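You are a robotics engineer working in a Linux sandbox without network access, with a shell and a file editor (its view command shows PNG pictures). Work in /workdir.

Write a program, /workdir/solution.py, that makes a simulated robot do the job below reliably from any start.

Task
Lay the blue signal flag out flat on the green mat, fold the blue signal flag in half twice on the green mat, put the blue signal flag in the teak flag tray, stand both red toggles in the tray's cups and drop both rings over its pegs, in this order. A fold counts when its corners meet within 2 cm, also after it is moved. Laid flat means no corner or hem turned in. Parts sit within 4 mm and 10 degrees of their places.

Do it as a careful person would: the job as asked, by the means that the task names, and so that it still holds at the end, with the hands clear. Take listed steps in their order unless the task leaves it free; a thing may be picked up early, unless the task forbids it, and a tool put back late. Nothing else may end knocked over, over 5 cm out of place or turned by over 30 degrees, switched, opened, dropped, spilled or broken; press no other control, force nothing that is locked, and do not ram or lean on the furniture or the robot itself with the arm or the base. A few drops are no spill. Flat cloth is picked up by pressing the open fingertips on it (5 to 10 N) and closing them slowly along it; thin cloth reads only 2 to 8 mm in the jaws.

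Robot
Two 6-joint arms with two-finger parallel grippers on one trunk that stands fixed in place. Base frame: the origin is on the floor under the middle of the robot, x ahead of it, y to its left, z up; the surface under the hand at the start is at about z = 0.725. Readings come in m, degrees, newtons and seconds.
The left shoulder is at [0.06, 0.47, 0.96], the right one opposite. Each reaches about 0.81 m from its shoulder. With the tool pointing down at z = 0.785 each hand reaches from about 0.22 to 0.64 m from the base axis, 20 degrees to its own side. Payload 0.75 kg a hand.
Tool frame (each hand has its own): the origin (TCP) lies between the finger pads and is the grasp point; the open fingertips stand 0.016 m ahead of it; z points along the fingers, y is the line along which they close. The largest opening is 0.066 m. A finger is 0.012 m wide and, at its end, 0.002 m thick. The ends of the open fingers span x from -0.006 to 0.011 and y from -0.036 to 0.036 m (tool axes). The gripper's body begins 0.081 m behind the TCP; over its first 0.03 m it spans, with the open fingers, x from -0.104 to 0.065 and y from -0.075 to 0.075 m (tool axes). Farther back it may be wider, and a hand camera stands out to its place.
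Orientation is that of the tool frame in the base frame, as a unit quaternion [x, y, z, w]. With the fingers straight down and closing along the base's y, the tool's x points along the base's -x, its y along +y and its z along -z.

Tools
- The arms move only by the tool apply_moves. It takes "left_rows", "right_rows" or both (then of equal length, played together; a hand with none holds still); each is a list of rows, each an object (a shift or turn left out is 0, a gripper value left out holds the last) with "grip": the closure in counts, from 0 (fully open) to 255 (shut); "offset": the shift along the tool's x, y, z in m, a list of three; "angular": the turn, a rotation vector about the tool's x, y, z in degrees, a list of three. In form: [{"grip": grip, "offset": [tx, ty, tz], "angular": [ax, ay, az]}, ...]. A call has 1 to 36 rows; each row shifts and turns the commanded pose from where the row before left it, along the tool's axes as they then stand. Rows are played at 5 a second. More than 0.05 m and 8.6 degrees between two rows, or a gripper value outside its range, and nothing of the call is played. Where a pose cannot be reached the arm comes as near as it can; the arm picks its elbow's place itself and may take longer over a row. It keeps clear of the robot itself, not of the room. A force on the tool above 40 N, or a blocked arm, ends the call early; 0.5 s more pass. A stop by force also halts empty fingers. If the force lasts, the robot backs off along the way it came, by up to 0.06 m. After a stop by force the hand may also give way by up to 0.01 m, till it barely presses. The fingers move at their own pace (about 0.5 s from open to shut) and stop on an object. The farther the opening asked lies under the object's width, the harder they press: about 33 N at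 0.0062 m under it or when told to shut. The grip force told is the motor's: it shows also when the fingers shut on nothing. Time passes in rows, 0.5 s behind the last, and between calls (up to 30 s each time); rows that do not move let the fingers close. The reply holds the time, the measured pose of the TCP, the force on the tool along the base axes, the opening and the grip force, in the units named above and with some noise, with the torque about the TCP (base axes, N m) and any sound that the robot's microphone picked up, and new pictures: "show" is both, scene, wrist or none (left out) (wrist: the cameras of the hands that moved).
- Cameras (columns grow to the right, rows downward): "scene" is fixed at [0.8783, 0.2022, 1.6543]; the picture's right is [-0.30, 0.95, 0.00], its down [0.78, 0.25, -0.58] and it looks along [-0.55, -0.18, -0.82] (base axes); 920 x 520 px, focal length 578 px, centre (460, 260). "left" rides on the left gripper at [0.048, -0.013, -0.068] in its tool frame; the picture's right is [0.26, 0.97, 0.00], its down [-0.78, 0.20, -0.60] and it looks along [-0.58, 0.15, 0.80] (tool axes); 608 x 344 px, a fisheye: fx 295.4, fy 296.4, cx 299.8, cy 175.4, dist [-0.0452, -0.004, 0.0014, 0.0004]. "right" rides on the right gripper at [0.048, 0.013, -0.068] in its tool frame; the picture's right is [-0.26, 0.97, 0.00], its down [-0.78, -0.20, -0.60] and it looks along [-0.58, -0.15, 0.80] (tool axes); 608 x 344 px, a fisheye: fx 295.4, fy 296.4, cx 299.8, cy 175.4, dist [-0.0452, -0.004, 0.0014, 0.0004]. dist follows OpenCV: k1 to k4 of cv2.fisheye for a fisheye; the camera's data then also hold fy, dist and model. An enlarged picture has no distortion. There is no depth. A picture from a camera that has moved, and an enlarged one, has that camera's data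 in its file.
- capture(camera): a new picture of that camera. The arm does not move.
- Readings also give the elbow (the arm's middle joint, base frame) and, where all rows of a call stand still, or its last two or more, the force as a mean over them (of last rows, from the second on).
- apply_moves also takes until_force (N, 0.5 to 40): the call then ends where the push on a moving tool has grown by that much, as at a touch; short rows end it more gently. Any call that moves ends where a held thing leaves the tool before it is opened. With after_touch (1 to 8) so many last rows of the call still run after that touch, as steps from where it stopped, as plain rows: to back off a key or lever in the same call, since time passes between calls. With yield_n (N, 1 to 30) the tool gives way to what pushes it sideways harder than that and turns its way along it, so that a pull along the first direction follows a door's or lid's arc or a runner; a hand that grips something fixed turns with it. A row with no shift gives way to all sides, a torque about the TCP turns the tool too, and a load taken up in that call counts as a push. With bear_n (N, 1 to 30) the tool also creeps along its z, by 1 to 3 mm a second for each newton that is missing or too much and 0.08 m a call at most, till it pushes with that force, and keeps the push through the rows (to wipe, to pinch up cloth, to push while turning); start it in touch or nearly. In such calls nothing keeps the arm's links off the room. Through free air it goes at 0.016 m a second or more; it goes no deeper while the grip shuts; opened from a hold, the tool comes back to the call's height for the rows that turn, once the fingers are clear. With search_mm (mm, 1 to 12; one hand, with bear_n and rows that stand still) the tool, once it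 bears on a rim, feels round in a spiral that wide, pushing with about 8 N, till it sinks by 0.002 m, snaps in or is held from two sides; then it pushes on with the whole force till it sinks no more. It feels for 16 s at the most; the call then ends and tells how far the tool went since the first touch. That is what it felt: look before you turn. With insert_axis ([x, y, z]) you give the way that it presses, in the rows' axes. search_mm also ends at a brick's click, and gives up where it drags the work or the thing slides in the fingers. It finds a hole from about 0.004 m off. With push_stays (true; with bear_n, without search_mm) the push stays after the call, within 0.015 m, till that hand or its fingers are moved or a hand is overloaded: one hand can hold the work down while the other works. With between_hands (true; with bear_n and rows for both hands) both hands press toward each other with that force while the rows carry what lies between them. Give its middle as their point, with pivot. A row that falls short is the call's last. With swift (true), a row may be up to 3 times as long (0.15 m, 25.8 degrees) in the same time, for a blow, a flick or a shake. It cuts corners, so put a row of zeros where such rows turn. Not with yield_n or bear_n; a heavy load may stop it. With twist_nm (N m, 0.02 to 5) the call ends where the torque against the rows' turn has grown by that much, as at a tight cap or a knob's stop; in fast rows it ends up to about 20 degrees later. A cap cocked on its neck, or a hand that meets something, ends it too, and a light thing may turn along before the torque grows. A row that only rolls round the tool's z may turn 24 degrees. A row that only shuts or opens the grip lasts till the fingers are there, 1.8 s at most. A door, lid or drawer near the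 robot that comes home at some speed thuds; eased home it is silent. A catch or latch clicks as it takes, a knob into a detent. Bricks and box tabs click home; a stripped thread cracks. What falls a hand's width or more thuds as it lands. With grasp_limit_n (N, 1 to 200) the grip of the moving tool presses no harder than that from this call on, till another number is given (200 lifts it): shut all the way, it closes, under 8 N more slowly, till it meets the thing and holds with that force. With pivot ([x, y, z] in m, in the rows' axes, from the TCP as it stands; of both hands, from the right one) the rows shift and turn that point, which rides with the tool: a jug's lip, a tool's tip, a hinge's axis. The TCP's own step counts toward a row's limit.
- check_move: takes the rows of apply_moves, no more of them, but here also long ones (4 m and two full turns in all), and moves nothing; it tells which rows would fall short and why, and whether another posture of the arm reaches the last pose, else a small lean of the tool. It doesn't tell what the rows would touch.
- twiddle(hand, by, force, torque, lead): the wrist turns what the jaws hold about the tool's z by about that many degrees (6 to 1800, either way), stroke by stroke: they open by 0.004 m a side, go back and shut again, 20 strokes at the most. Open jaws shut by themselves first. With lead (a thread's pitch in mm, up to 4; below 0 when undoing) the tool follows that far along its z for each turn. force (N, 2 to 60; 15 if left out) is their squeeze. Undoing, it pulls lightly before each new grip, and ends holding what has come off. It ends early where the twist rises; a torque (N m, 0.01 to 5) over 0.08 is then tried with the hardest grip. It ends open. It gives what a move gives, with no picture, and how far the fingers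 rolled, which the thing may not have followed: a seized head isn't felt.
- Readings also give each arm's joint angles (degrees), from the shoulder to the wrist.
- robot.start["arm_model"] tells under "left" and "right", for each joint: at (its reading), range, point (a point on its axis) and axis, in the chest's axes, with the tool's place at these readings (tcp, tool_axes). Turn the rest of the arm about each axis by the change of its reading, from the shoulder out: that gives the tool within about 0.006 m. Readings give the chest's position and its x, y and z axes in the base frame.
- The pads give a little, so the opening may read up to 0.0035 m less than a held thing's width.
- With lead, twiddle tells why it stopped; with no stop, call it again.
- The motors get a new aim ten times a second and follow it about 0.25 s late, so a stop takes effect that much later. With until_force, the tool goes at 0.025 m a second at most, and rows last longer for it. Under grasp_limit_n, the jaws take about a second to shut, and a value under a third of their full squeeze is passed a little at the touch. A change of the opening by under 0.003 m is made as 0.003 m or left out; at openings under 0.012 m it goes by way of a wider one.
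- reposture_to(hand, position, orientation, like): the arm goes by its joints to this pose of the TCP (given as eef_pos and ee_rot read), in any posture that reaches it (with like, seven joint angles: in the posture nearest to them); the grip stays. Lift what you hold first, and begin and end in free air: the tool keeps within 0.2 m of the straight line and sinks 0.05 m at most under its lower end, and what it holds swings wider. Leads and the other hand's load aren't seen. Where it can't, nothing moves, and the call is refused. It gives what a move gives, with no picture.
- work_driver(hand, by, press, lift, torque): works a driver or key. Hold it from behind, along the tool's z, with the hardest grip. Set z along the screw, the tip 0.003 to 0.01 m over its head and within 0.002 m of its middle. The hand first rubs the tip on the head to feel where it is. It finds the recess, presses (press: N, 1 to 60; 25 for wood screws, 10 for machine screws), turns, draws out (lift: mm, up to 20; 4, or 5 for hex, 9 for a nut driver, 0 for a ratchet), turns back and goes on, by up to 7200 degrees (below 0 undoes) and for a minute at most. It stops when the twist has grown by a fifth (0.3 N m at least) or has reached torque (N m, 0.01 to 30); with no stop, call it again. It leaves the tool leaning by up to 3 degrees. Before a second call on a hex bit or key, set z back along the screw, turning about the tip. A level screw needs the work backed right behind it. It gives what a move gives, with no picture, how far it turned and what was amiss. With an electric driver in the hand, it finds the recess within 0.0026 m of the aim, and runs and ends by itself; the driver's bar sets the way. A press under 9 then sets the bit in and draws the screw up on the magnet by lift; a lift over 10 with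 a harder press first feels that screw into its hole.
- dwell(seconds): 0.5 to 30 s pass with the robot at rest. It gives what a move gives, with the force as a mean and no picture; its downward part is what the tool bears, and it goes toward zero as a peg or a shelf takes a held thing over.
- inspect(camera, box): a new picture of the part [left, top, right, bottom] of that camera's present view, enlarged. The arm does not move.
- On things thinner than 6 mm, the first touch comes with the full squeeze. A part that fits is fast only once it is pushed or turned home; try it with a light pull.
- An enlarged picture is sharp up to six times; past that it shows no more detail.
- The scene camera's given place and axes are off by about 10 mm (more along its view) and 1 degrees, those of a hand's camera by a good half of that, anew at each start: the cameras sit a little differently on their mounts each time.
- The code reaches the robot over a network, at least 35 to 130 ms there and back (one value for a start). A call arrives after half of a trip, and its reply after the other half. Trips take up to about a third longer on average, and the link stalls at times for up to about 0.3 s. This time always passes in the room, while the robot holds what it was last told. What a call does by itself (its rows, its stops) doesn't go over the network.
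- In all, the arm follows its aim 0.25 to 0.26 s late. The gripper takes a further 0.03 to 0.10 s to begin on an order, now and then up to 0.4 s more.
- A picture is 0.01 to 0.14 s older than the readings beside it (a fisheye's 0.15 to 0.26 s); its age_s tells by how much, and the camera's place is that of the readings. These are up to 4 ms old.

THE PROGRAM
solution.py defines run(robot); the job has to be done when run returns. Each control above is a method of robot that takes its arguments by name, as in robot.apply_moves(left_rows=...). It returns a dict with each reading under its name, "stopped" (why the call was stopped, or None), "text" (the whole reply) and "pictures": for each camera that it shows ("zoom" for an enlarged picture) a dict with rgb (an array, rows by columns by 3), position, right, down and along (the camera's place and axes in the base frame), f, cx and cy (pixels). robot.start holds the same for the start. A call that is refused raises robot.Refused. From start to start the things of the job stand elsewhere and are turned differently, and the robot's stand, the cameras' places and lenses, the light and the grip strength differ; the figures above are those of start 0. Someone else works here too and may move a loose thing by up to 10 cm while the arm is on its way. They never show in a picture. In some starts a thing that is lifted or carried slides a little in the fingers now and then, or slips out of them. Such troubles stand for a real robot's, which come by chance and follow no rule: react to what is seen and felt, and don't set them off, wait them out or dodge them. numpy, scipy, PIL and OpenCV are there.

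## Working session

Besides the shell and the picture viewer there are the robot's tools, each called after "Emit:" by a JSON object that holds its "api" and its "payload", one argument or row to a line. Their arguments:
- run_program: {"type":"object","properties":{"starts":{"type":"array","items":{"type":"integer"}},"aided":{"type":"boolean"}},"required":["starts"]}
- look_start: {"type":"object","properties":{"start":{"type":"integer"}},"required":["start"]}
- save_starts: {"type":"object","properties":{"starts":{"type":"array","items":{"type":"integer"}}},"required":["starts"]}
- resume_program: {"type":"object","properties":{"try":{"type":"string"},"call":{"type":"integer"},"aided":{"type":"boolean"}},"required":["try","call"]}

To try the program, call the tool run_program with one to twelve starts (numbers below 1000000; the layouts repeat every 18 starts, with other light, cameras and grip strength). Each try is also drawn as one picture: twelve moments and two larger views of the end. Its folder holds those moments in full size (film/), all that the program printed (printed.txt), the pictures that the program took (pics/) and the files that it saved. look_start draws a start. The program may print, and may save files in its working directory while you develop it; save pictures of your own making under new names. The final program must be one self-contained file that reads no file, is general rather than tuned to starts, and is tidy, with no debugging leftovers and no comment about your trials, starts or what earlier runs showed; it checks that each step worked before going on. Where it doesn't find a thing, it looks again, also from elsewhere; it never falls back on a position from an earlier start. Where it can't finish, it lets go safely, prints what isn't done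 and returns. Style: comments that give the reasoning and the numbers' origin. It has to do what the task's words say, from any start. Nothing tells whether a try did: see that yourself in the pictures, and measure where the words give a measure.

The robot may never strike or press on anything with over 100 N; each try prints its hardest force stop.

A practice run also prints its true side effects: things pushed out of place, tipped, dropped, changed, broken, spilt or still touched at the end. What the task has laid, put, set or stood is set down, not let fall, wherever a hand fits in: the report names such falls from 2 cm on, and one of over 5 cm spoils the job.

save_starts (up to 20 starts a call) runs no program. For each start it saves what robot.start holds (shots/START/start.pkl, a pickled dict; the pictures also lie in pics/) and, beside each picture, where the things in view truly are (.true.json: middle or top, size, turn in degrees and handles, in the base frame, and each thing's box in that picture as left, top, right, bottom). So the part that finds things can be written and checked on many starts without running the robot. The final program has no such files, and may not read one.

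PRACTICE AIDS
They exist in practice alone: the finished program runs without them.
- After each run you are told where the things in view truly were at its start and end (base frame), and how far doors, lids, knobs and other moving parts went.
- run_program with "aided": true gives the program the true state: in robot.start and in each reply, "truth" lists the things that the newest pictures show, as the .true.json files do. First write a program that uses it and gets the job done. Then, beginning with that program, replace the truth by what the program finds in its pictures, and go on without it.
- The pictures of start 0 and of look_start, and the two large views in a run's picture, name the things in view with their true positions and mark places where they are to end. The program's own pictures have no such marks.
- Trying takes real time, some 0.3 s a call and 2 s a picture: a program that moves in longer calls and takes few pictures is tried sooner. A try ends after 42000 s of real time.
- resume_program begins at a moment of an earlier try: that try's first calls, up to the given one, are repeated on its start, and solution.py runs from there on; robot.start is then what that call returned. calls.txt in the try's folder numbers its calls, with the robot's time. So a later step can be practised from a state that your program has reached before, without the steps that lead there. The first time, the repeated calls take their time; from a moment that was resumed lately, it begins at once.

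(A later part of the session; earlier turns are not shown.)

```bash
cd /workdir && cat src/20_arm.py src/25_clear.py
```

```text
# ---------------------------------------------------------------- arms and cameras

HAND = 0.2      # from the wrist's centre to the TCP, as in the arm model
# How far each joint trails its command through friction, measured in free air.
STICTION = np.radians([0.17, 0.9, 0.5, 0.3, 0.5, 0.35])
# The torque per radian of lead, from how far the hand gives under a known push.
STIFFNESS = np.array([200.0, 200.0, 170.0, 30.0, 45.0, 30.0])


class SceneCamera:
    name = "scene"

    def __init__(self):
        self.mount, self.balance = np.zeros(6), np.ones(3)

    def camera_pose(self, told, joints):
        return told @ nudge(self.mount)


class Arm:
    """One arm: its kinematics, its calibration and the pose last commanded.

    The readings come from the motors, so the true pose is that of joints which
    stand off by small constant angles. All callers work in true poses.
    """

    def __init__(self, name, start):
        self.name, self.side = name, 1 if name == "left" else -1
        model = start["arm_model"][name]
        self.real = [j for j, axis in enumerate(model["axis"]) if np.any(axis)]
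        chest = frame(np.array(start["chest axes"]).T, start["chest position"])
        self.axes = unit(np.array(model["axis"])[self.real] @ chest[:3, :3].T)
        self.points = apply(chest, np.array(model["point"])[self.real])
        self.zero = np.radians(model["at"])[self.real]
        self.limits = np.radians(model["range"])[self.real]
        u, _, v = np.linalg.svd(np.array(model["tool_axes"]).T)
        self.home = chest @ frame(u @ v, model["tcp"])
        self.shoulder = self.points[1]
        self.offsets, self.mount, self.balance = np.zeros(6), np.zeros(6), np.ones(3)
        self.joints = self.zero
        self.read(start)
        self.command, self.grip, self.push = self.joints, 0.0, np.zeros(3)

    def read(self, reply):
        def get(key):
            return reply[f"{self.name}_{key}"]
        self.told = frame(Rotation.from_quat(get("ee_rot")).as_matrix(), get("eef_pos"))
        # The pose is read more finely than the joint angles, so these are refined from it.
        self.joints = self.solve(self.told, np.radians(get("joint angles"))[self.real])[0]
        self.width, self.force = get("grip_width"), np.array(get("ft_force"))

    def chain(self, q):
        """Tool pose, joint axes and a point on each axis at the joint angles q."""
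        T, axes, points = np.eye(4), [], []
        for axis, point, angle in zip(self.axes, self.points, q - self.zero):
            axes.append(T[:3, :3] @ axis)
            points.append(T[:3, :3] @ point + T[:3, 3])
            R = turn(axis * angle)
            T = T @ frame(R, point - R @ point)
        return T @ self.home, np.array(axes), np.array(points)

    def solve(self, goal, q=None):
        """Joint angles for a tool pose by damped Newton steps, and whether they reach it."""
        q = np.array(self.joints if q is None else q)
        for _ in range(60):
            T, axes, points = self.chain(q)
            # The hand's length weighs turns against shifts.
            miss = np.r_[goal[:3, 3] - T[:3, 3], HAND * rotvec(goal[:3, :3] @ T[:3, :3].T)]
            if np.linalg.norm(miss) < 5e-5:
                return q, True
            J = np.c_[np.cross(axes, T[:3, 3] - points), HAND * axes].T
            step = np.linalg.solve(J.T @ J + 1e-5 * np.eye(6), J.T @ miss)
            q = np.clip(q + step * min(1, 0.3 / np.abs(step).max()), *self.limits.T)
        return q, False

    def posture(self, goal):
        """The usual joint angles (elbow up, wrist bent down) for a pose, or None."""
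        azimuth = self.outward(goal[:3, 3] - HAND * goal[:3, 2])
        roll = wrapped(bearing(goal[:3, 1]) - 90 - azimuth)
        for guess in (roll, roll - 360 * np.sign(roll)):
            q, reached = self.solve(goal, np.radians([-self.side * azimuth, 20, 100, 0, 60,
                                                      self.side * np.clip(guess, -170, 170)]))
            if reached and q[4] > 0:
                return q
        return None

    def error(self, q):
        """What turns a pose as read at the joint angles q into the true one."""
        return self.chain(q + self.offsets)[0] @ inverse(self.chain(q)[0])

    def camera_pose(self, told, joints):
        return self.error(joints) @ told @ nudge(self.mount)

    @property
    def pose(self):
        return self.chain(self.joints + self.offsets)[0]

    def outward(self, point):
        return bearing(np.asarray(point)[:2] - self.shoulder[:2])

    def stretch(self, goal):
        """Distance from shoulder to wrist; the arm is straight at 0.606 m."""
        return np.linalg.norm(goal[:3, 3] - HAND * goal[:3, 2] - self.shoulder)

    def line(self, goals, counts):
        """Joint angles (as read) along straight lines through true poses."""
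        q, last, track = self.joints + self.offsets, self.pose, []
        for goal, n in zip(goals, counts):
            for i in range(n):
                q = self.solve(between(last, goal, (i + 1) / n), q)[0]
                track.append(q - self.offsets)
            dbg('reach', self, goal, q)
            last = goal
        return track

    def bend(self, q, force):
        """The lead of each joint that makes the fingertips push with this force."""
        T, axes, points = self.chain(q)
        return np.cross(axes, tips_of(T) - points) @ force / STIFFNESS

    def commands(self, track, push):
        """Joint commands for a track: each joint is led by as much as friction holds it back.

        The push of the fingertips changes to the new one over the first rows.
        """
        lead = self.command - self.joints - self.bend(self.joints, self.push)
        last, out = self.joints, []
        for i, q in enumerate(track):
            lead = np.clip(lead + 6 * (q - last), -STICTION, STICTION)
            share = min(1, (i + 1) / min(len(track), 3))
            out.append(q + lead + self.bend(q, self.push + share * (push - self.push)))
            last = q
        self.push = push
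        return out

    def reckon(self, track):
        """Correct the command, which the robot does not report, after a move in free air.

        Pressing and stops shift it, but a joint that has just moved trails it by its stiction.
        """
        lead = self.command - self.joints
        lately = track[-1] - track[max(len(track) - 4, 0)]
        lead = np.where(np.abs(lately) > 1.5 * STICTION, np.sign(lately) * STICTION, lead)
        self.command = self.joints + np.clip(lead, -2 * STICTION, 2 * STICTION)


class Rig:
    """Both arms and the three cameras behind the robot's calls."""

    def __init__(self, robot):
        self.robot = robot
        self.left, self.right = self.arms = [Arm(n, robot.start) for n in ("left", "right")]
        self.scene = SceneCamera()
        self.reply = robot.start

    def look(self, camera, box=None):
        if box is None:
            picture = self.robot.capture(camera=camera.name)["pictures"][camera.name]
        else:
            box = [int(round(b)) for b in box]
            picture = self.robot.inspect(camera=camera.name, box=box)["pictures"]["zoom"]
        return View(picture, camera, getattr(camera, "joints", None))

    def play(self, commands, grips=None, **options):
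        """Send each arm through its list of joint commands, one row each."""
        rows = {arm: [] for arm in commands}
        for k in range(len(next(iter(commands.values())))):
            ends = {arm: (arm.chain(arm.command)[0], arm.chain(c[k])[0]) for arm, c in commands.items()}
            # A row may shift by 0.05 m and turn by 8.6 degrees; swift ones by three times that.
            scale = 3 if options.get("swift") else 1
            n = max(count_rows(A, B, 0.049 * scale, 0.148 * scale) for A, B in ends.values())
            for arm, (A, B) in ends.items():
                arm.command = commands[arm][k]
                for i in range(n):
                    step = inverse(between(A, B, i / n)) @ between(A, B, (i + 1) / n)
                    rows[arm].append({"offset": step[:3, 3].round(6).tolist(),
                                      "angular": np.degrees(rotvec(step[:3, :3])).round(4).tolist()})
                    if grips and arm in grips:
                        arm.grip = rows[arm][-1]["grip"] = float(np.clip(grips[arm][k], 0, 255))
        for first in range(0, len(rows[arm]), 36):
            part = {a.name + "_rows": r[first:first + 36] for a, r in rows.items()}
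            self.reply = self.robot.apply_moves(**part, **options)
            for arm in self.arms:
                arm.read(self.reply)
            if self.reply["stopped"]:
                dbg('log', 'STOP', self.reply['t'], self.reply['stopped'][:70])
                for arm in commands:
                    arm.command = arm.joints
                break
        return self.reply

    def run(self, tracks, rest=0, free=True, jaws=None, push=None, **options):
        """Follow joint tracks, while the jaws go evenly to the given openings."""
        count = len(next(iter(tracks.values())))
        grips = {arm: np.linspace(arm.grip, 255 * (1 - width / JAW), count + 1)[1:]
                 for arm, width in (jaws or {}).items()}
        commands = {arm: arm.commands(track, push[arm] if push else np.zeros(3))
                    for arm, track in tracks.items()}
        starts = {arm: arm.joints for arm in tracks}
        reply = self.play({arm: c + c[-1:] * rest for arm, c in commands.items()},
                          {arm: np.r_[g, [g[-1]] * rest] for arm, g in grips.items()}, **options)
        if free and not push and not reply["stopped"] and "bear_n" not in options:
            for arm, track in tracks.items():
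                arm.reckon([starts[arm]] + track)
        return reply

    def move(self, paths, speed=0.15, **options):
        """Move on straight lines through true poses, the arms in step; speed is in m/s."""
        paths = {arm: p if isinstance(p, list) else [p] for arm, p in paths.items()}
        counts = np.max([[count_rows(A, B, speed / 5, 0.13) for A, B in zip([arm.pose] + p, p)]
                         for arm, p in paths.items()], axis=0)
        return self.run({arm: arm.line(p, counts) for arm, p in paths.items()}, **options)

    def travel(self, goals, height=0.08, **options):
        """Go up till all of each hand is so far above the table, across, and down to the goals."""
        def raised(T):
            lowest = min(apply(T, BODY_POINTS)[:, 2].min(), tips_of(T)[2] - 0.033 * abs(T[2, 1]))
            return shifted(T, UP * max(0.0, TABLE + height - lowest))
        ways = {arm: [arm.pose, raised(arm.pose), raised(goal), goal] for arm, goal in goals.items()}
        postures = {arm: arm.posture(way[2]) for arm, way in ways.items()}
        if any(q is None for q in postures.values()):
            raise Trouble("a place is out of reach")
        tracks = {arm: [arm.joints] for arm in goals}
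        for leg in range(3):
            count = max(count_rows(way[leg], way[leg + 1], 0.046, 0.135) for way in ways.values())
            if all(np.allclose(way[leg], way[leg + 1], atol=0.004) for way in ways.values()) and leg != 1:
                continue
            for arm, way in ways.items():
                q = first = tracks[arm][-1] + arm.offsets
                for share in np.arange(1, count + 1) / count:
                    T = between(way[leg], way[leg + 1], share)
                    if leg == 1:
                        # The joints choose the way round, so that none of them meets its stop.
                        q = first + share * (postures[arm] - first)
                        T[:3, :3] = arm.chain(q)[0][:3, :3]
                    q = arm.solve(T, q)[0]
                    tracks[arm].append(q - arm.offsets)
        return self.run({arm: track[1:] for arm, track in tracks.items()}, **options)

    def peer(self, goals, height=0.08, **options):
        """Travel to these poses and return what each hand's camera sees there."""
        # The pictures are up to 0.26 s old, so the hands rest a moment first.
        reply = self.travel(goals, height, rest=2, show="wrist", **options)
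        return {arm: View(reply["pictures"][arm.name], arm, arm.joints) for arm in goals}

    def close_up(self, camera, view, points):
        """An enlarged picture round these points; view is the camera's present whole picture."""
        pixels, size = view.pixels(np.array(points)), np.array(view.rgb.shape[1::-1])
        low, high = np.clip(pixels.min(0), 0, size - 50), np.clip(pixels.max(0), 50, size)
        return self.look(camera, np.r_[low, np.maximum(high, low + 50)])

    def settle(self, goals, within=0.001, tries=6, level=False):
        """Work off what is left between the hands and their goals; level: sideways only."""
        for _ in range(tries):
            commands = {}
            for arm, goal in goals.items():
                miss = (tips_of(goal) - tips_of(arm.pose)) * [1, 1, 0.3 if level else 1]
                twist = rotvec(goal[:3, :3] @ arm.pose[:3, :3].T)
                if np.linalg.norm(miss) > within or np.linalg.norm(twist) > 0.02:
                    step = arm.line([goal], [1])[0] - arm.joints
                    lead = arm.command - arm.joints
                    # A joint that has to turn back is first freed of most of its old lead.
                    back = (np.abs(step) > 0.15 * STICTION) & (lead * np.sign(step) < 0.5 * STICTION)
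                    lead = np.where(back, 0.5 * STICTION * np.sign(step), lead)
                    commands[arm] = [arm.joints + lead + step]
            if not commands:
                return True
            self.play(commands)
        return False

    def hold(self, arms, rows, jaws=None, **options):
        """Stand still for so many rows, while the jaws go to the given openings."""
        grips = {arm: np.linspace(arm.grip, 255 * (1 - width / JAW), rows + 1)[1:]
                 for arm, width in (jaws or {}).items()}
        return self.play({arm: [arm.command] * rows for arm in arms}, grips, **options)


def count_rows(A, B, shift, twist):
    """How many rows lead from one pose to another within these steps."""
    return int(np.ceil(max(np.linalg.norm(B[:3, 3] - A[:3, 3]) / shift,
                           np.linalg.norm(rotvec(A[:3, :3].T @ B[:3, :3])) / twist, 1)))
# ---------------------------------------------------------------- reach and clearance

REACH = 0.588                          # the longest stretch of an arm that still leaves it nimble
PLATFORM = np.array([0.18, 0.835])     # front and top of the robot's own platform, as pictured
# The hand as boxes (low corner, high corner) in tool axes, measured in pictures:
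# rail, body and wrist, stalk, the box on it, and the camera.
HAND_BOXES = np.array([
    [[-0.028, -0.076, -0.100], [0.028, 0.076, -0.074]],
    [[-0.030, -0.028, -0.225], [0.030, 0.028, -0.074]],
    [[-0.070, -0.020, -0.140], [-0.030, 0.020, -0.100]],
    [[-0.110, -0.026, -0.138], [-0.064, 0.026, -0.094]],
    [[0.028, -0.026, -0.094], [0.063, 0.026, -0.066]]])


def finger_points(opening):
    """Points along the edges of both fingers, which widen and thicken from tip to root."""
    return np.array([[0.0025 + sx * (0.006 + 0.022 * s), sy * (opening / 2 + t * (0.002 + 0.025 * s)),
                      TIP - 0.075 * s]
                     for s in np.linspace(0, 1, 9) for sx in (-1, 1) for sy in (-1, 1) for t in (0, 1)])


BODY_POINTS = np.array([low + share * (high - low) for low, high in HAND_BOXES
                        for share in itertools.product(np.linspace(0, 1, 4), repeat=3)])


def platform_gap(T):
    p = apply(T, BODY_POINTS)
    return np.maximum(p[:, 0] - PLATFORM[0], p[:, 2] - PLATFORM[1]).min()


def hand_gap(A, B):
    """The least distance between the bodies of two hands."""
    def one_way(T):
        p = apply(T, BODY_POINTS)[:, None]
        out = np.maximum(HAND_BOXES[:, 0] - p, p - HAND_BOXES[:, 1])
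        return np.linalg.norm(np.maximum(out, 0), axis=-1).min()
    return min(one_way(inverse(A) @ B), one_way(inverse(B) @ A))
```

```bash
cd /workdir && cat src/30_calib.py src/40_touch.py src/45_flag_sight.py
```

```text
# ---------------------------------------------------------------- calibration on the mat

# The corner of each open fingertip that is nearest to the hand camera, in tool axes.
TIP_CORNERS = np.array([[0.0085, -0.0334, TIP], [0.0085, 0.0334, TIP]])


class Mat:
    """The mat's rectangle: middle x, y and turn. Its axes are ahead and to the left."""

    def __init__(self, x, y, yaw):
        self.place = np.array([x, y, yaw], float)

    @property
    def pose(self):
        return frame(turn(UP * self.place[2]), at(self.place, TABLE))

    @property
    def corners(self):
        signs = np.array([[-1, -1], [1, -1], [1, 1], [-1, 1]])
        return apply(self.pose, np.c_[signs * MAT / 2, np.zeros(4)])

    def covers(self, points, margin=0.0):
        return np.all(np.abs(apply(inverse(self.pose), points)[..., :2]) < MAT / 2 - margin, axis=-1)


def find_mat(view):
    """The mat as the smallest rectangle round its green, or None."""
    plan = Plan(view, (0.5, 0.0), np.array([0.35, 0.6]), TABLE, 0.003)
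    rgb = smooth(plan.rgb)
    parts = blobs(closed(opened(is_green(rgb), 1) | is_blue(rgb), 3))
    if not parts:
        return None
    green = plan.points[parts[0] & is_green(rgb)][:, :2].astype(np.float32)
    if len(green) < 1000:
        return None
    middle, size, angle = cv2.minAreaRect(green)
    if np.abs(np.sort(size) - MAT).max() > 0.06:
        return None
    return Mat(*middle, np.radians(wrapped(angle + (90 if size[0] > size[1] else 0), 180)))


class MatEdges:
    """The points of one picture where green borders on the grey table."""

    def __init__(self, view):
        self.view = view
        rgb = smooth(view.rgb)
        p, n = edges(rgb[..., 0] + rgb[..., 2], 5)
        inside, outside = sample(rgb, p - 3.5 * n) + 1, sample(rgb, p + 3.5 * n) + 1
        # The table is 1.44 times as bright as the mat in green, and a further 1.23 and
        # 1.19 times in red and blue, whatever the camera's colour cast.
        gain = outside / inside
        gain[:, ::2] /= gain[:, 1:2]
        keep = np.all(np.abs(gain - [1.24, 1.46, 1.19]) < [0.11, 0.22, 0.08], axis=1)
        self.p, self.n, self.table = p[keep][::3], n[keep][::3], outside[keep][::3]
        self.rays = view.own_rays(self.p)
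        self.side = np.full(len(self.p), -1)

    def angles(self, corners):
        """The angle by which each point's ray misses each side of the mat."""
        a = apply(inverse(self.view.pose), corners)
        return self.rays @ unit(np.cross(a, np.roll(a, -1, 0))).T

    def match(self, corners, tolerance):
        """Give each point the side of the mat that it runs along, if it is near enough."""
        here, out, along = (self.view.on_level(self.p + d, TABLE)
                            for d in (0, self.n, self.n[:, ::-1] * [-1, 1]))
        sides = np.roll(corners, -1, 0) - corners
        reach = (here @ sides.T - np.sum(corners * sides, 1)) / np.sum(sides ** 2, 1)
        fits = ((np.abs(unit(along - here) @ unit(sides).T) > 0.93) & (np.abs(reach - 0.5) < 0.6)
                & ((out - here) @ np.cross(sides, UP).T > 0))
        miss = np.where(fits, np.abs(self.angles(corners)), np.inf)
        self.side = np.where(miss.min(1, initial=np.inf) < tolerance, miss.argmin(1), -1)

    def misses(self, corners):
        used = self.side >= 0
        return self.angles(corners)[used, self.side[used]] * 300       # in pixels of a hand camera


def fit_line(points):
    """A line through 2-D points as (normal, offset)."""
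    middle = points.mean(0)
    normal = np.linalg.svd(points - middle, full_matrices=False)[2][1]
    return normal, normal @ middle


def find_fingertips(views):
    """Pixels of the two fingertip corners, and the mask of the open fingers.

    Over pictures from several poses only the fingers stay black throughout.
    """
    value = smooth(np.max([v.rgb for v in views], axis=0).max(2), 0.8)
    dark, light = np.percentile(value, 15), np.percentile(value[:100, 200:400], 10)
    black = value < (dark + light) / 2
    rim, normal = edges(value, 8)
    rim = rim[sample(value, rim - 3 * normal) < (dark + light) / 2]
    tips = []
    # The fingers reach in from both sides; their corners are the extremes up and inward.
    for inward, columns in ((1, slice(120, 300)), (-1, slice(300, 490))):
        window = np.zeros_like(black)
        window[:, columns] = opened(black, 1)[:, columns]
        fingers = blobs(window, 2000)
        if not fingers:
            return None, black
        p = np.argwhere(fingers[0])[:, ::-1]
        way = unit([0.6 * inward, -1])
        corner = p[np.argmax(p @ way)]
        off = rim - corner
        near = np.abs(np.linalg.norm(off, axis=1) - 9) < 5
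        flank = off @ [way[1], -way[0]] > 0
        if min(np.sum(near & flank), np.sum(near & ~flank)) < 5:
            return None, black
        normals, offsets = zip(fit_line(rim[near & flank]), fit_line(rim[near & ~flank]))
        tips.append(np.linalg.solve(normals, offsets))
    return np.array(tips), black


def adjust(rig, mat, seen, fingertips):
    """Fit the mat's place, the joint offsets and the camera mounts to all that was seen."""
    # Each unknown with how far it is expected to be off (m and radians); the
    # figures for joints and mounts follow the robot's data sheet.
    hand_mount = [0.012] * 3 + [0.006] * 3
    unknowns = [(mat, "place", [1.0] * 3), (rig.scene, "mount", [0.02] * 3 + [0.012] * 3)]
    for arm in rig.arms:
        unknowns += [(arm, "offsets", [0.015] * 3 + [0.04] * 3), (arm, "mount", hand_mount)]
    spread = np.concatenate([s for _, _, s in unknowns])
    guess = np.r_[mat.place, np.zeros(len(spread) - 3)]

    def misses(x):
        rest = x * spread + guess
        for owner, name, s in unknowns:
            setattr(owner, name, rest[:len(s)])
            rest = rest[len(s):]
        corners, out = mat.corners, [x]
        for e in seen:
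            e.view.place()
            # Play in the joints moves a whole picture, so its points count as a few only.
            out.append(e.misses(corners) * 0.5)
        for view, tool, pixels in fingertips:
            camera = inverse(tool) @ view.told @ nudge(view.owner.mount)
            ahead = unit(apply(inverse(camera), TIP_CORNERS))
            out.append(np.tile((ahead - view.own_rays(pixels)).ravel() * 300, 4))
        return np.concatenate(out)

    x = (np.concatenate([getattr(o, n) for o, n, _ in unknowns]) - guess) / spread
    for tolerance in (0.16, 0.06, 0.02, 0.008):
        misses(x)
        for e in seen:
            e.match(mat.corners, tolerance)
        x = least_squares(misses, x, loss="soft_l1", x_scale="jac", max_nfev=12).x
    misses(x)


# Poses from which the left hand looks at the mat (the right one mirrors them):
# x, y from the mat's middle line, z, yaw, lean, roll. They differ in every joint,
# so that each joint's offset shows, and they span the places where the hand works.
CALIBRATION_POSES = [
    (0.32, 0.17, 1.00, -10, -15, 0),
    (0.29, 0.16, 0.85, 20, -5, -15),
    (0.30, 0.20, 0.84, -40, 20, 5),
    (0.42, 0.18, 0.85, -125, 0, 0),
    (0.42, 0.21, 0.96, -95, -10, -10),
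    (0.45, 0.36, 0.90, -115, 5, 15),
    (0.30, 0.38, 0.85, -65, 10, -10),
]


def calibrate(rig):
    """Find the mat, and with it the true poses of both hands and of all cameras."""
    scene = View(rig.robot.start["pictures"]["scene"], rig.scene)
    mat = find_mat(scene)
    seen, fingertips = [MatEdges(scene)], []
    for x, y, z, yaw, lean, roll in CALIBRATION_POSES:
        # Where the mat lies on the other arm's side, a hand does not follow it all the way.
        poses = {arm: frame(attitude(arm.side * yaw, lean, arm.side * roll),
                            [x, arm.side * (y + max(arm.side * mat.place[1], -0.03)), z]) for arm in rig.arms}
        reply = rig.move(poses, 0.23, rest=2, show="wrist")
        seen += [MatEdges(View(reply["pictures"][arm.name], arm, arm.joints)) for arm in rig.arms]
    for arm in rig.arms:
        views = [e.view for e in seen if e.view.owner is arm]
        pixels, arm.fingers = find_fingertips(views)
        fingertips.append((views[-1], arm.told, pixels))
    adjust(rig, mat, seen, fingertips)
    for camera in [rig.scene] + rig.arms:
        table = np.vstack([e.table[e.side >= 0] for e in seen if e.view.owner is camera])
        camera.balance = np.median(table[:, 1:2] / table, axis=0)
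    return mat
# ---------------------------------------------------------------- handling cloth

def lifted(poses, height):
    return {arm: shifted(T, UP * height) for arm, T in poses.items()}


def tilted(R, way, degrees):
    """Tool axes turned so that the top of the hand leans the given way."""
    return turn(np.cross(UP, way) * np.radians(degrees)) @ R


def rolled(T, angle):
    """The pose with the line between its fingertips so many radians off level."""
    axis = unit(np.cross(T[:3, 1], UP))
    return tips_at(tips_of(T), turn(axis * (angle - np.arcsin(T[2, 1]))) @ T[:3, :3])


def resting(T):
    """The pose raised so that the lowest edge of leaning fingertips is where their middle was."""
    return shifted(T, -UP * min(x * T[2, 0] for x in (-0.0035, 0.0085)))


def press(rig, goals, force, openings, within=0.002, clear=0.014):
    """Set the fingertips down on their goals, aiming from so far above, and bear on them."""
    goals = {arm: resting(T) for arm, T in goals.items()}
    rig.move(lifted(goals, clear + 0.02), 0.2, jaws=openings)
    rig.move(lifted(goals, clear), 0.06, free=False)
    rig.settle(lifted(goals, clear), within, tries=2, level=True)
    rig.move(lifted(goals, 0.0005), 0.04, free=False)
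    bear(rig, list(goals), force)


def bear(rig, arms, force):
    """Push straight down until each hand feels this force."""
    asked = {arm: force for arm in arms}
    for _ in range(4):
        rig.run({arm: [arm.joints] * 2 for arm in arms}, rest=1,
                push={arm: -UP * f for arm, f in asked.items()})
        # On the way down the joints' friction adds about 2 N to the reading.
        felt = {arm: arm.force[2] - 2.0 for arm in arms}
        if all(-0.2 < f / force - 1 < 0.7 for f in felt.values()):
            return
        asked = {arm: np.clip(asked[arm] + 0.5 * (force - felt[arm]), 0.6 * force, 1.6 * force)
                 for arm in arms}


def let_up(rig, arms):
    """Take the push off first, so that the fingertips rise without plucking at the cloth."""
    rig.run({arm: [arm.joints] * 2 for arm in arms}, push={arm: -UP for arm in arms})
    rig.move({arm: [shifted(arm.pose, UP * h) for h in (0.004, 0.008, 0.035)] for arm in arms}, 0.1)


def levelling(arm, slope):
    """The command that gives the line between the fingertips this slope, by the wrist alone."""
    T, axes, _ = arm.chain(arm.joints + arm.offsets)
    step = np.linalg.solve(axes[3:].T, (slope - np.arcsin(T[2, 1])) * unit(np.cross(T[:3, 1], UP)))
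    lead = step + STICTION[3:] * np.clip(step / 0.003, -1, 1)
    return np.r_[arm.command[:3], (arm.joints + arm.bend(arm.joints, arm.push))[3:] + lead]


def stroke(rig, goals, force, stages):
    """Slide the bearing fingertips through stages of openings; each stage lists those of its rows.

    Half a degree of slope would lift one fingertip off the cloth, so it is
    corrected between the stages.
    """
    slopes = {arm: np.arcsin(T[2, 1]) for arm, T in goals.items()}
    for stage in zip(*(stages[arm] for arm in goals)):
        for _ in range(3):
            reply = rig.play({arm: [levelling(arm, slopes[arm])] * len(stage[0]) for arm in goals},
                             {arm: 255 * (1 - np.array(w) / JAW) for arm, w in zip(goals, stage)})
            dbg('stroke', rig, goals, slopes)
            if not reply["stopped"]:
                break
            # Cloth that creeps under the pads can read as a slip, which ends the call and the push.
            for arm in goals:
                arm.push = np.zeros(3)
            stage = [w[-1:] for w in stage]
            bear(rig, list(goals), force)


def pinch(rig, goals, force, opening):
    """Shut the bearing fingers slowly; a ridge of cloth rises between them."""
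    stages = [[opening], [opening - 0.006], [opening - 0.013], [opening / 2 - 0.0025], [0, 0]]
    stroke(rig, goals, force, {arm: stages for arm in goals})


def dipped(T, way, dip, opening):
    """The pose with the fingertip on the given side lower than the other one by dip."""
    return rolled(T, -dip / opening * np.sign(T[:3, 1] @ way))


def drag(rig, goals, force, speed=0.05):
    """Slide the bearing fingertips to new places; the cloth goes with them."""
    ways = {arm: (tips_of(T) - tips_of(arm.pose)) * [1, 1, 0] for arm, T in goals.items()}
    # The cloth's friction on the mat is about half of the push.
    push = {arm: force * (0.5 * d / (np.linalg.norm(d) + 0.004) - UP) for arm, d in ways.items()}
    rig.move({arm: tips_at(at(tips_of(T), tips_of(arm.pose)[2]), T[:3, :3])
              for arm, T in goals.items()}, speed, push=push)


def lay_down(rig, poses, way, sweep):
    """Let go of a hem that was carried this way, and brush it on so that it falls forward."""
    opening = 0.012
    # The front finger stays where it is; the one behind steps back.
    poses = {arm: shifted(T, -T[:3, 1] * np.sign(T[:3, 1] @ way) * opening / 2)
             for arm, T in poses.items()}
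    rig.move(poses, 0.04, jaws={arm: opening for arm in poses}, rest=1)
    dbg('state', rig, 'open', list(poses))
    paths = {}
    for arm, T in poses.items():
        tilt = np.degrees(np.arcsin(T[:3, 2] @ -way))
        for upright in (0.7 * tilt, tilt, tilt + 10, tilt + 20):
            end = tips_at(at(tips_of(T) + way * sweep, TABLE + 0.014), tilted(T[:3, :3], way, -upright))
            if platform_gap(end) > 0.012 and arm.stretch(end) < REACH:
                break
        paths[arm] = [end, shifted(end, UP * 0.04)]
    rig.move(paths, 0.06)
# ---------------------------------------------------------------- seeing the flag

FLAG = np.array([0.300, 0.378])    # depth and width of the spread flag, measured
HOIST = 0.024                      # width of the white strip along its left hem
# The corners' order: near left, near right, far right, far left.
DIAGONALS = np.array([[-1, 1, 0], [-1, -1, 0], [1, -1, 0], [1, 1, 0]])


class Border:
    """Where the flag ends in a picture: points on the table, with outward normals.

    White is much like the grey table, so it counts as flag only on a given mat.
    """

    def __init__(self, view, middle, half, step, mat=None):
        plan = Plan(view, middle, half, TABLE + 0.001, step)
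        rgb = smooth(plan.rgb)
        cloth, green = is_blue(rgb), is_green(rgb)
        if mat is not None and green.any():
            white = ~green & (rgb.min(2) > 0.95 * np.median(rgb[green, 1]))
            cloth = closed(cloth | white & mat.covers(plan.points, 0.003), 3)
        cloth = sum(blobs(opened(cloth, 1), 3e-4 / step ** 2), np.zeros(cloth.shape))
        p, n = edges(smooth(255 * cloth, 1.5), 20)
        inside, outside = (sample(rgb, p + n * d / step) for d in (0.005, -0.005))
        # Where the black robot lies outside, it only hides the flag.
        free = is_green(outside) | (outside[:, 0] > 0.6 * inside[:, 2])
        self.points = plan.world(p[free]) * [1, 1, 0] + TABLE * UP
        self.normals = np.c_[-n[free], np.zeros(free.sum())]
        self.step = step

    def extreme(self, way):
        return self.points[np.argmax(self.points @ way)] if len(self.points) else None

    def hem(self, start, along, out, length, within):
        """The hem that runs about so from start, as (point, direction), or None."""
        s, d = (self.points - start) @ along, (self.points - start) @ out
        keep = (self.normals @ out > 0.85) & (s > 0.005) & (s < length) & (np.abs(d) < within)
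        s, d = s[keep], d[keep]
        if len(s) < 5:
            return None
        # Of all slopes up to 11 degrees, take the line that has most points within 1.5 mm.
        offsets = np.sort(d - np.linspace(-0.2, 0.2, 21)[:, None] * s)
        votes = np.array([np.searchsorted(o, o + 0.003) - np.arange(len(o)) for o in offsets])
        i, j = np.unravel_index(np.argmax(votes), votes.shape)
        on = np.abs(d - (i - 10) * 0.02 * s - offsets[i, j] - 0.0015) < 0.002
        if on.sum() * self.step < max(0.012, 0.2 * length):
            return None
        s, d = s[on], d[on]
        # A short piece tells little about the slope, which then stays as expected.
        slope = np.mean((s - s.mean()) * d) / (s.var() + 0.008 ** 2)
        return start + (d.mean() - slope * s.mean()) * out, unit(along + slope * out)


class Corner:
    """A corner of the flag, with the directions in which its side hem and cross hem leave it."""

    def __init__(self, point, along, inward):
        self.point, self.along, self.inward = at(point, TABLE), unit(along), unit(inward)

    def spot(self, along, inward, height=0.0):
        return self.point + along * self.along + inward * self.inward + height * UP

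    def seen(self, view, within=0.025, lengths=(0.1, 0.1)):
        """This corner as the picture shows it, where the lines of its hems cross; or None.

        A curled tip misleads, so the lines are better than the tip itself.
        """
        strip = HOIST if self.inward[1] < 0 else 0.0
        border = Border(view, self.spot(0.04, 0.04 + strip), 0.1, 0.0007)
        start = self.spot(0, strip)
        side = border.hem(start, self.along, -self.inward, lengths[0], within)
        cross = border.hem(start, self.inward, -self.along, lengths[1], within)
        if side is None or cross is None:
            return None
        steps = np.linalg.solve(np.c_[side[1], -cross[1]][:2], (cross[0] - side[0])[:2])
        return Corner(side[0] + steps[0] * side[1] - strip * cross[1], side[1], cross[1])

    def upper(self, view):
        """Where an upper layer's corner lies inside this one, as (along, inward), or None.

        The cut edge of a side hem shows as a hairline: pale on blue, and blue on white.
        """
        white = self.inward[1] < 0
        s, d = np.meshgrid(np.arange(-0.004, 0.06, 0.0002),
                           np.arange(-0.004, HOIST - 0.006 if white else 0.022, 0.0002))
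        points = self.spot(s[..., None], d[..., None], 0.003)
        rgb = smooth(sample(view.rgb, view.pixels(points)), 0.8)
        r, g, b = channels(rgb)
        tint = (b - r) / b if white else r / b
        ground = cv2.morphologyEx(tint, cv2.MORPH_OPEN, disc(4))
        if white:
            cloth = (ground < 0.15) & ~is_green(rgb) & (g > 0.5 * np.percentile(g, 90))
        else:
            cloth = (ground < 0.5) & (b > 0.5 * np.percentile(b, 90))
        hair = (tint - ground > 0.045) & ~grown(~closed(cloth, 3), 4)
        lines = [part & hair for part in blobs(grown(hair, 3))]
        lines = [line for line in lines if np.hypot(np.ptp(s[line]), np.ptp(d[line])) > 0.007]
        if not lines:
            return None
        line = np.any(lines, axis=0)
        end = line & (s < s[line].min() + 0.001)
        return np.array([s[end].min(), d[end].mean()])


def corners_from(points):
    """The four corners of a quadrilateral, given as points in the usual order."""
    return [Corner(points[i], points[3 - i] - points[i], points[i ^ 1] - points[i]) for i in range(4)]


def rough_flag(rig, mat):
    """The flag's corners from the scene camera, as its farthest points along the diagonals."""
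    border = Border(rig.look(rig.scene), (0.48, 0.0), np.array([0.29, 0.48]), 0.002, mat)
    if len(border.points) < 100:
        return None
    return corners_from([border.extreme(way) for way in DIAGONALS])
```

```bash
cd /workdir && cat src/46_tray_sight.py src/50_tray.py src/60_flag.py
```

```text
# ---------------------------------------------------------------- seeing rigid things

class Outline:
    """The rim of a mask in a picture, as points where its rays meet the table."""

    def __init__(self, view, mask, is_ground, depth=0.0):
        """Only those rims count behind which the mask goes on for the given depth."""
        p, n = edges(smooth(255 * mask, 1.2), 25)
        size = np.array(mask.shape[::-1])
        keep = np.all((p > 5) & (p < size - 6), axis=1) & is_ground(sample(smooth(view.rgb), p - 4 * n))
        points = view.on_level(p, TABLE)
        if depth:
            along = unit(view.on_level(p + n[:, ::-1] * [-1, 1], TABLE) - points)
            keep &= sample(mask * 1.0, view.pixels(points + depth * np.cross(UP, along))) > 0.5
        self.points = points[keep][::2, :2]
        self.eye = view.eye

    def misses(self, body):
        """How far each point lies outside the shadow that a convex body casts from the camera."""
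        shadow = self.eye + (body - self.eye) * ((TABLE - self.eye[2]) / (body[:, 2:] - self.eye[2]))
        hull = shadow[cv2.convexHull(shadow[:, :2].astype(np.float32), returnPoints=False)[:, 0], :2]
        normals = unit((np.roll(hull, -1, 0) - hull)[:, ::-1] * [1, -1])
        return (self.points @ normals.T - np.sum(hull * normals, 1)).max(1)


def fit_body(outlines, body, guess, scales):
    """The numbers for which body(numbers) fits the outlines, and the share of points that agree."""
    def misses(x):
        return np.concatenate([o.misses(body(x)) for o in outlines])
    x = np.array(guess, float)
    if len(misses(x)) < 15:
        return x, 0.0
    for scale in scales:
        x = least_squares(misses, x, loss="cauchy", f_scale=scale, x_scale="jac", max_nfev=25).x
    return x, np.mean(np.abs(misses(x)) < 2 * scales[-1])


def box_corners(low, high):
    return np.array(list(itertools.product(*zip(low, high))), float)


class Tray:
    """The tray's place: middle x, y and turn. Its axes are ahead (away from its ledge) and left.

    All its measures were taken from close pictures.
    """
    BODY = np.vstack([box_corners([-0.0925, -0.125, 0], [0.1425, 0.125, 0.032]),
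                      box_corners([-0.1425, -0.123, 0], [-0.0925, 0.123, 0.006])])
    FLOOR = 0.006                  # the top of its floor and of its ledge
    INSIDE = np.array([0.025, 0.0, FLOOR])
    HALF_INSIDE = np.array([0.1115, 0.119])
    CUPS = np.array([[-0.1155, 0.033, 0.022], [-0.1155, 0.093, 0.022]])
    PEGS = np.array([[-0.1155, -0.093, 0.030], [-0.1155, -0.033, 0.030]])

    def __init__(self, place):
        self.place = np.array(place, float)
        self.pose = frame(turn(UP * self.place[2]), at(self.place, TABLE))
        self.yaw = np.degrees(self.place[2])

    def world(self, points):
        return apply(self.pose, points)

    def seen(self, views):
        """The tray as these pictures show it near this place, or None."""
        def is_ground(rgb):
            return ~is_wood(rgb) & (is_green(rgb) | (rgb.min(-1) > 70))
        outlines = []
        for view in views:
            wood = opened(closed(is_wood(smooth(view.rgb)), 2), 2)
            # The table has a wooden rim too, but that is narrower than 35 mm.
            outline = Outline(view, wood, is_ground, 0.035)
            outline.points = outline.points[np.abs(outline.misses(self.world(self.BODY))) < 0.11]
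            outlines.append(outline)
        place, share = fit_body(outlines, lambda x: Tray(x).world(self.BODY), self.place,
                                (0.03, 0.008, 0.002))
        return Tray(place) if share > 0.45 else None


def wooden_things(view):
    """The plan points of each wooden thing on the table, the largest first."""
    plan = Plan(view, (0.47, 0.0), np.array([0.28, 0.6]), TABLE + 0.01, 0.003)
    wood = opened(closed(is_wood(smooth(plan.rgb)), 2), 6)
    return [plan.points[part] for part in blobs(wood, 600)]


def rough_tray(view):
    things = wooden_things(view)
    # The tray covers 0.07 m2, four times as much as the board.
    if not things or len(things[0]) * 0.003 ** 2 < 0.027:
        return None
    middle, _, angle = cv2.minAreaRect(things[0][:, :2].astype(np.float32))
    return Tray([*middle, np.radians(wrapped(angle, 90))]).seen([view])
# ---------------------------------------------------------------- moving the tray

def resting_place(arm):
    """Out of the other hand's way and out of the scene camera's view of the mat."""
    return tips_at([0.29, arm.side * 0.36, TABLE + 0.16], attitude(0, 0))


def lookout(arm, target, distance, yaw, lean=0.0):
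    """The pose from which the hand camera sees the target just clear of the fingertips."""
    sight = unit([-0.30, arm.side * 0.12, 0.95])
    for tilt in range(0, 40, 3):
        R = tilted(attitude(yaw, lean), -heading(arm.outward(target)), tilt)
        T = frame(R, target - R @ (sight * distance + [0.048, -arm.side * 0.013, -0.068]))
        if arm.stretch(T) < REACH - 0.02:
            break
    return T


class TrayKeeper:
    """Knows where the tray is, slides it aside for the work and brings it back afterwards."""

    def __init__(self, rig):
        self.rig, self.tray = rig, None
        self.moved = np.zeros(3)       # by the robot; what others do to it is theirs to answer for

    def find(self, closely=True):
        """Look for the tray afresh, and refine what the scene camera shows by the right hand's."""
        rig, arm = self.rig, self.rig.right
        scene = rig.look(rig.scene)
        tray = rough_tray(scene) or self.tray
        if tray is None or closely:
            places = [(0.4, -0.33), (0.4, -0.45)] if tray is None else [tray.world([-0.03, 0, 0])] * 2
            for place, yaw in zip(places, (0, 60)):
                view = rig.peer({arm: lookout(arm, at(place, TABLE), 0.3, yaw, -5)}, jaws={arm: JAW})[arm]
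                dbg('keep', rig, 'tray', view)
                guess = tray or rough_tray(view)
                found = guess and (guess.seen([scene, view]) or guess.seen([view]))
                if found:
                    break
            else:
                raise Trouble("the tray is not to be found")
            tray = found
        self.tray = tray
        dbg('tray', rig, tray)
        return tray

    def slide(self, change):
        """Take the tray by its right wall and change its place (x, y, turn) by so much."""
        rig, arm = self.rig, self.rig.right
        for _ in range(3):
            before = self.tray
            grasps = [tips_at(tray.world([0.02, -0.122, 0.016]), attitude(tray.yaw))
                      for tray in (before, Tray(before.place + change))]
            rig.travel({arm: shifted(grasps[0], UP * 0.03)}, jaws={arm: 0.03})
            rig.move({arm: grasps[0]}, 0.06)
            rig.hold([arm], 3, jaws={arm: 0})
            dbg('arm', rig, 'wall', arm)
            # The wall is 6 mm thick.
            if arm.width > 0.002:
                rig.move({arm: grasps[1]}, 0.07)
            dbg('arm', rig, 'slid', arm)
            rig.hold([arm], 2, jaws={arm: 0.024})
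            self.tray = Tray(before.place + change)
            done = self.find().place - before.place
            self.moved, change = self.moved + done, change - done
            if np.linalg.norm(change[:2]) < 0.018 and abs(change[2]) < np.radians(12):
                return
        raise Trouble("the tray does not slide as it should")

    def make_room(self, near, right):
        """Clear the flag's place, given by its near and right hems, and the way to the pegs."""
        corners = self.tray.world(Tray.BODY)
        rim = np.linspace(corners[:, None], corners[None], 12).reshape(-1, 3)
        # Beside the near corners the tilted right hand needs 75 mm, elsewhere 30 mm do.
        gaps = np.where(rim[:, 0] < near + 0.13, 0.075, 0.03)
        aside = min(0.0, np.min(right - gaps - rim[:, 1]))
        # Over a peg the hand camera has to stay 25 mm clear of the robot's platform.
        sockets = self.tray.world(np.vstack([Tray.CUPS, Tray.PEGS]))
        ahead = max(0.0, PLATFORM[0] + 0.088 - sockets[:, 0].min())
        if np.hypot(ahead, aside) > 0.008:
            self.slide(np.array([ahead, aside - 0.005 * (aside < 0), 0.0]))

    def put_back(self):
        if np.linalg.norm(self.moved[:2]) > 0.025 or abs(self.moved[2]) > np.radians(15):
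            self.find()
            self.slide(-self.moved)
# ---------------------------------------------------------------- spreading the flag

AHEAD, LEFT = np.array([1.0, 0.0, 0.0]), np.array([0.0, 1.0, 0.0])
TUNE = dict()


def choose_place(rig, mat):
    """Where to spread the flag, as (near hem, middle line): on the mat and clear of the board."""
    things = wooden_things(rig.look(rig.scene))
    board = [part[:, 1].min() for part in things if part[:, 1].min() > mat.place[1]]
    clutter = min(board, default=mat.place[1] + MAT[1] / 2) - 0.012
    room = (MAT - FLAG) / 2 - 0.008
    # Both hands reach best near the robot's middle line.
    middle = min(np.clip(0.0, mat.place[1] - room[1], mat.place[1] + room[1]), clutter - FLAG[1] / 2)
    near = mat.place[0] - FLAG[0] / 2
    return np.array([np.clip(0.27, near - room[0], near + room[0]), max(middle, mat.place[1] - room[1])])


def view_sides(rig, corners):
    """Each hand's picture of its side of the flag."""
    hems = {rig.left: (corners[0], corners[3]), rig.right: (corners[1], corners[2])}
    return rig.peer({arm: lookout(arm, (a.spot(0.02, 0.05) + b.spot(0, 0.05)) / 2, 0.28, -arm.side * 100)
                     for arm, (a, b) in hems.items()}, jaws={arm: JAW for arm in hems})


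def shortfalls(corners):
    """How much shorter than the flag's own its left, near, right and far hems measure."""
    points = np.array([corner.point for corner in corners])
    return np.tile(FLAG, 2) - np.linalg.norm(points - np.roll(points, 1, 0), axis=1)


def survey(rig, mat, corners):
    """Look at the flag from both sides: its outermost points, or its corners if it lies flat."""
    views = view_sides(rig, corners)
    dbg('keep', rig, 'sides', *views.values())
    middle = np.mean([c.point for c in corners], axis=0)
    borders = {arm: Border(view, middle + LEFT * arm.side * 0.13, np.array([0.24, 0.16]), 0.001, mat)
               for arm, view in views.items()}
    sides = [rig.left, rig.right, rig.right, rig.left]
    tips = [borders[arm].extreme(way) for arm, way in zip(sides, DIAGONALS)]
    if any(tip is None for tip in tips):
        return None, False
    outer = corners_from(tips)
    # Off the mat the white strip is not told from the table, hence the wide search.
    exact = [corner.seen(views[arm], 0.04, (0.14, 0.08)) for corner, arm in zip(outer, sides)]
    dbg('corners', rig, 'outer', outer)
    dbg('corners', rig, 'exact', exact)
    # A corner that is turned in would leave a gap; one that only curls up moves 12 mm at most.
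    whole = all(corner is None or np.linalg.norm(tip - corner.point) < 0.016 or not mat.covers(corner.point, 0.006)
                for tip, corner in zip(tips, exact))
    best = corners_from([tip if corner is None else corner.point for tip, corner in zip(tips, exact)])
    if whole and np.all(np.abs(shortfalls(best)) < [0.012, 0.02, 0.012, 0.02]):
        return best, True
    return outer, False


def spread(rig, corners, place, station):
    """Press on both side hems and draw them to where they belong.

    The station counts from the near corners, or back from the far ones if it is negative.
    """
    force, goals, ends = 6.0, {}, {}
    pair = corners[:2] if station > 0 else corners[:1:-1]
    # On the left the finger has to stay on the white strip, clear of the pleats.
    for arm, corner, inset in zip(rig.arms, pair, (0.012, 0.02)):
        corner.inward = -arm.side * np.sign(station) * np.cross(UP, corner.along)
        goals[arm] = tips_at(corner.spot(abs(station), inset), attitude(bearing(corner.inward), 15))
    rig.travel(lifted(goals, 0.05), 0.05)
    press(rig, goals, force, {arm: JAW for arm in goals}, 0.004, 0.008)
    for arm, corner in zip(rig.arms, pair):
        inset = (tips_of(arm.pose) - corner.point) @ corner.inward
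        # The hands run on by about 6 mm. Taut cloth would rise in a ridge between them.
        y = place[1] + arm.side * (FLAG[1] / 2 - TUNE.get('slack', 0.0095) - inset)
        ends[arm] = tips_at([place[0] + 0.004 + station % FLAG[0], y, TABLE], attitude(-arm.side * 90, 15))
    drag(rig, ends, force)
    let_up(rig, rig.arms)
    return corners_from([at(place + [FLAG[0] / 2, 0] + way[:2] * FLAG / 2, TABLE) for way in DIAGONALS])


def lay_flat(rig, mat, place):
    """Bring the flag to lie flat at the place, and return its corners."""
    corners = None
    for attempt in range(7):
        flat = False
        if corners:
            corners, flat = survey(rig, mat, corners)
        if not corners:
            rig.travel({arm: resting_place(arm) for arm in rig.arms})
            corners = rough_flag(rig, mat)
            if corners:
                corners, flat = survey(rig, mat, corners)
        dbg('state', rig, f'flat={flat}', [])
        if not corners:
            continue
        middle = np.mean([corner.point for corner in corners], axis=0)[:2]
        if flat and np.abs(middle - place - [FLAG[0] / 2, 0]).max() < 0.02:
            return corners
        left, near, right, far = shortfalls(corners)
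        if min(near, far) > 0.04 or flat:
            station = 0.135
        elif max(left, right) > 0.012:
            # A ruck across the flag comes out when the hem that lies farther off its place is drawn there.
            station = -0.05 if middle[0] < place[0] + FLAG[0] / 2 else 0.05
        else:
            station = 0.07 if near > far else -0.07
        dbg('log', 'station', station, mm(shortfalls(corners)))
        corners = spread(rig, corners, place, station)
    raise Trouble("the flag does not lie flat")


def view_layers(rig, corners):
    """Measure these corners of the doubled flag; returns them, and where the upper ones lie inside."""
    views = rig.peer({arm: tips_at(c.spot(0.015, 0.0, 0.062), attitude(bearing(c.inward), 12))
                      for arm, c in corners.items()}, 0.05, jaws={arm: JAW for arm in corners})
    seen, gaps = {}, {}
    for arm, corner in corners.items():
        seen[arm] = corner = corner.seen(views[arm], lengths=(0.08, 0.07))
        dbg('keep', rig, 'layers', views[arm])
        if corner is None:
            return None, None
        zoom = rig.close_up(arm, views[arm], [corner.spot(s, d) for s in (-0.01, 0.06) for d in (-0.01, 0.03)])
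        dbg('keep', rig, 'layersz', zoom)
        gaps[arm] = corner.upper(zoom)
        dbg('upper', rig, arm, corner, gaps[arm])
    return seen, gaps


def even_hems(rig, corners):
    """Where the upper corner has fallen short, draw the two layers together between the fingertips."""
    for attempt in range(3):
        corners, gaps = view_layers(rig, corners)
        if corners is None:
            raise Trouble("the corners of the first fold are not where they were laid")
        short = {arm: gap for arm, gap in gaps.items() if gap is not None and gap[0] > 0.009}
        if not short or attempt == 2:
            return corners, gaps
        goals, stages = {}, {}
        count = int(np.ceil(min(max(gap[0] for gap in short.values()), 0.03) / 0.009))
        for arm, gap in short.items():
            corner, opening = corners[arm], np.clip(gap[0] + 0.017, 0.03, 0.06)
            T = tips_at(corner.spot(0.002 + opening / 2, gap[1] + 0.010), attitude(bearing(corner.inward)))
            goals[arm] = dipped(T, -corner.along, 0.0005, opening)
            stages[arm] = [[opening - min(gap[0] - 0.002, 0.03) * i / count] for i in range(count + 1)]
        press(rig, goals, 8.0, {arm: stages[arm][0][0] for arm in goals}, 0.0015, 0.018)
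        stroke(rig, goals, 8.0, stages)
        let_up(rig, list(goals))
        dbg('state', rig, 'micro', list(goals))
```

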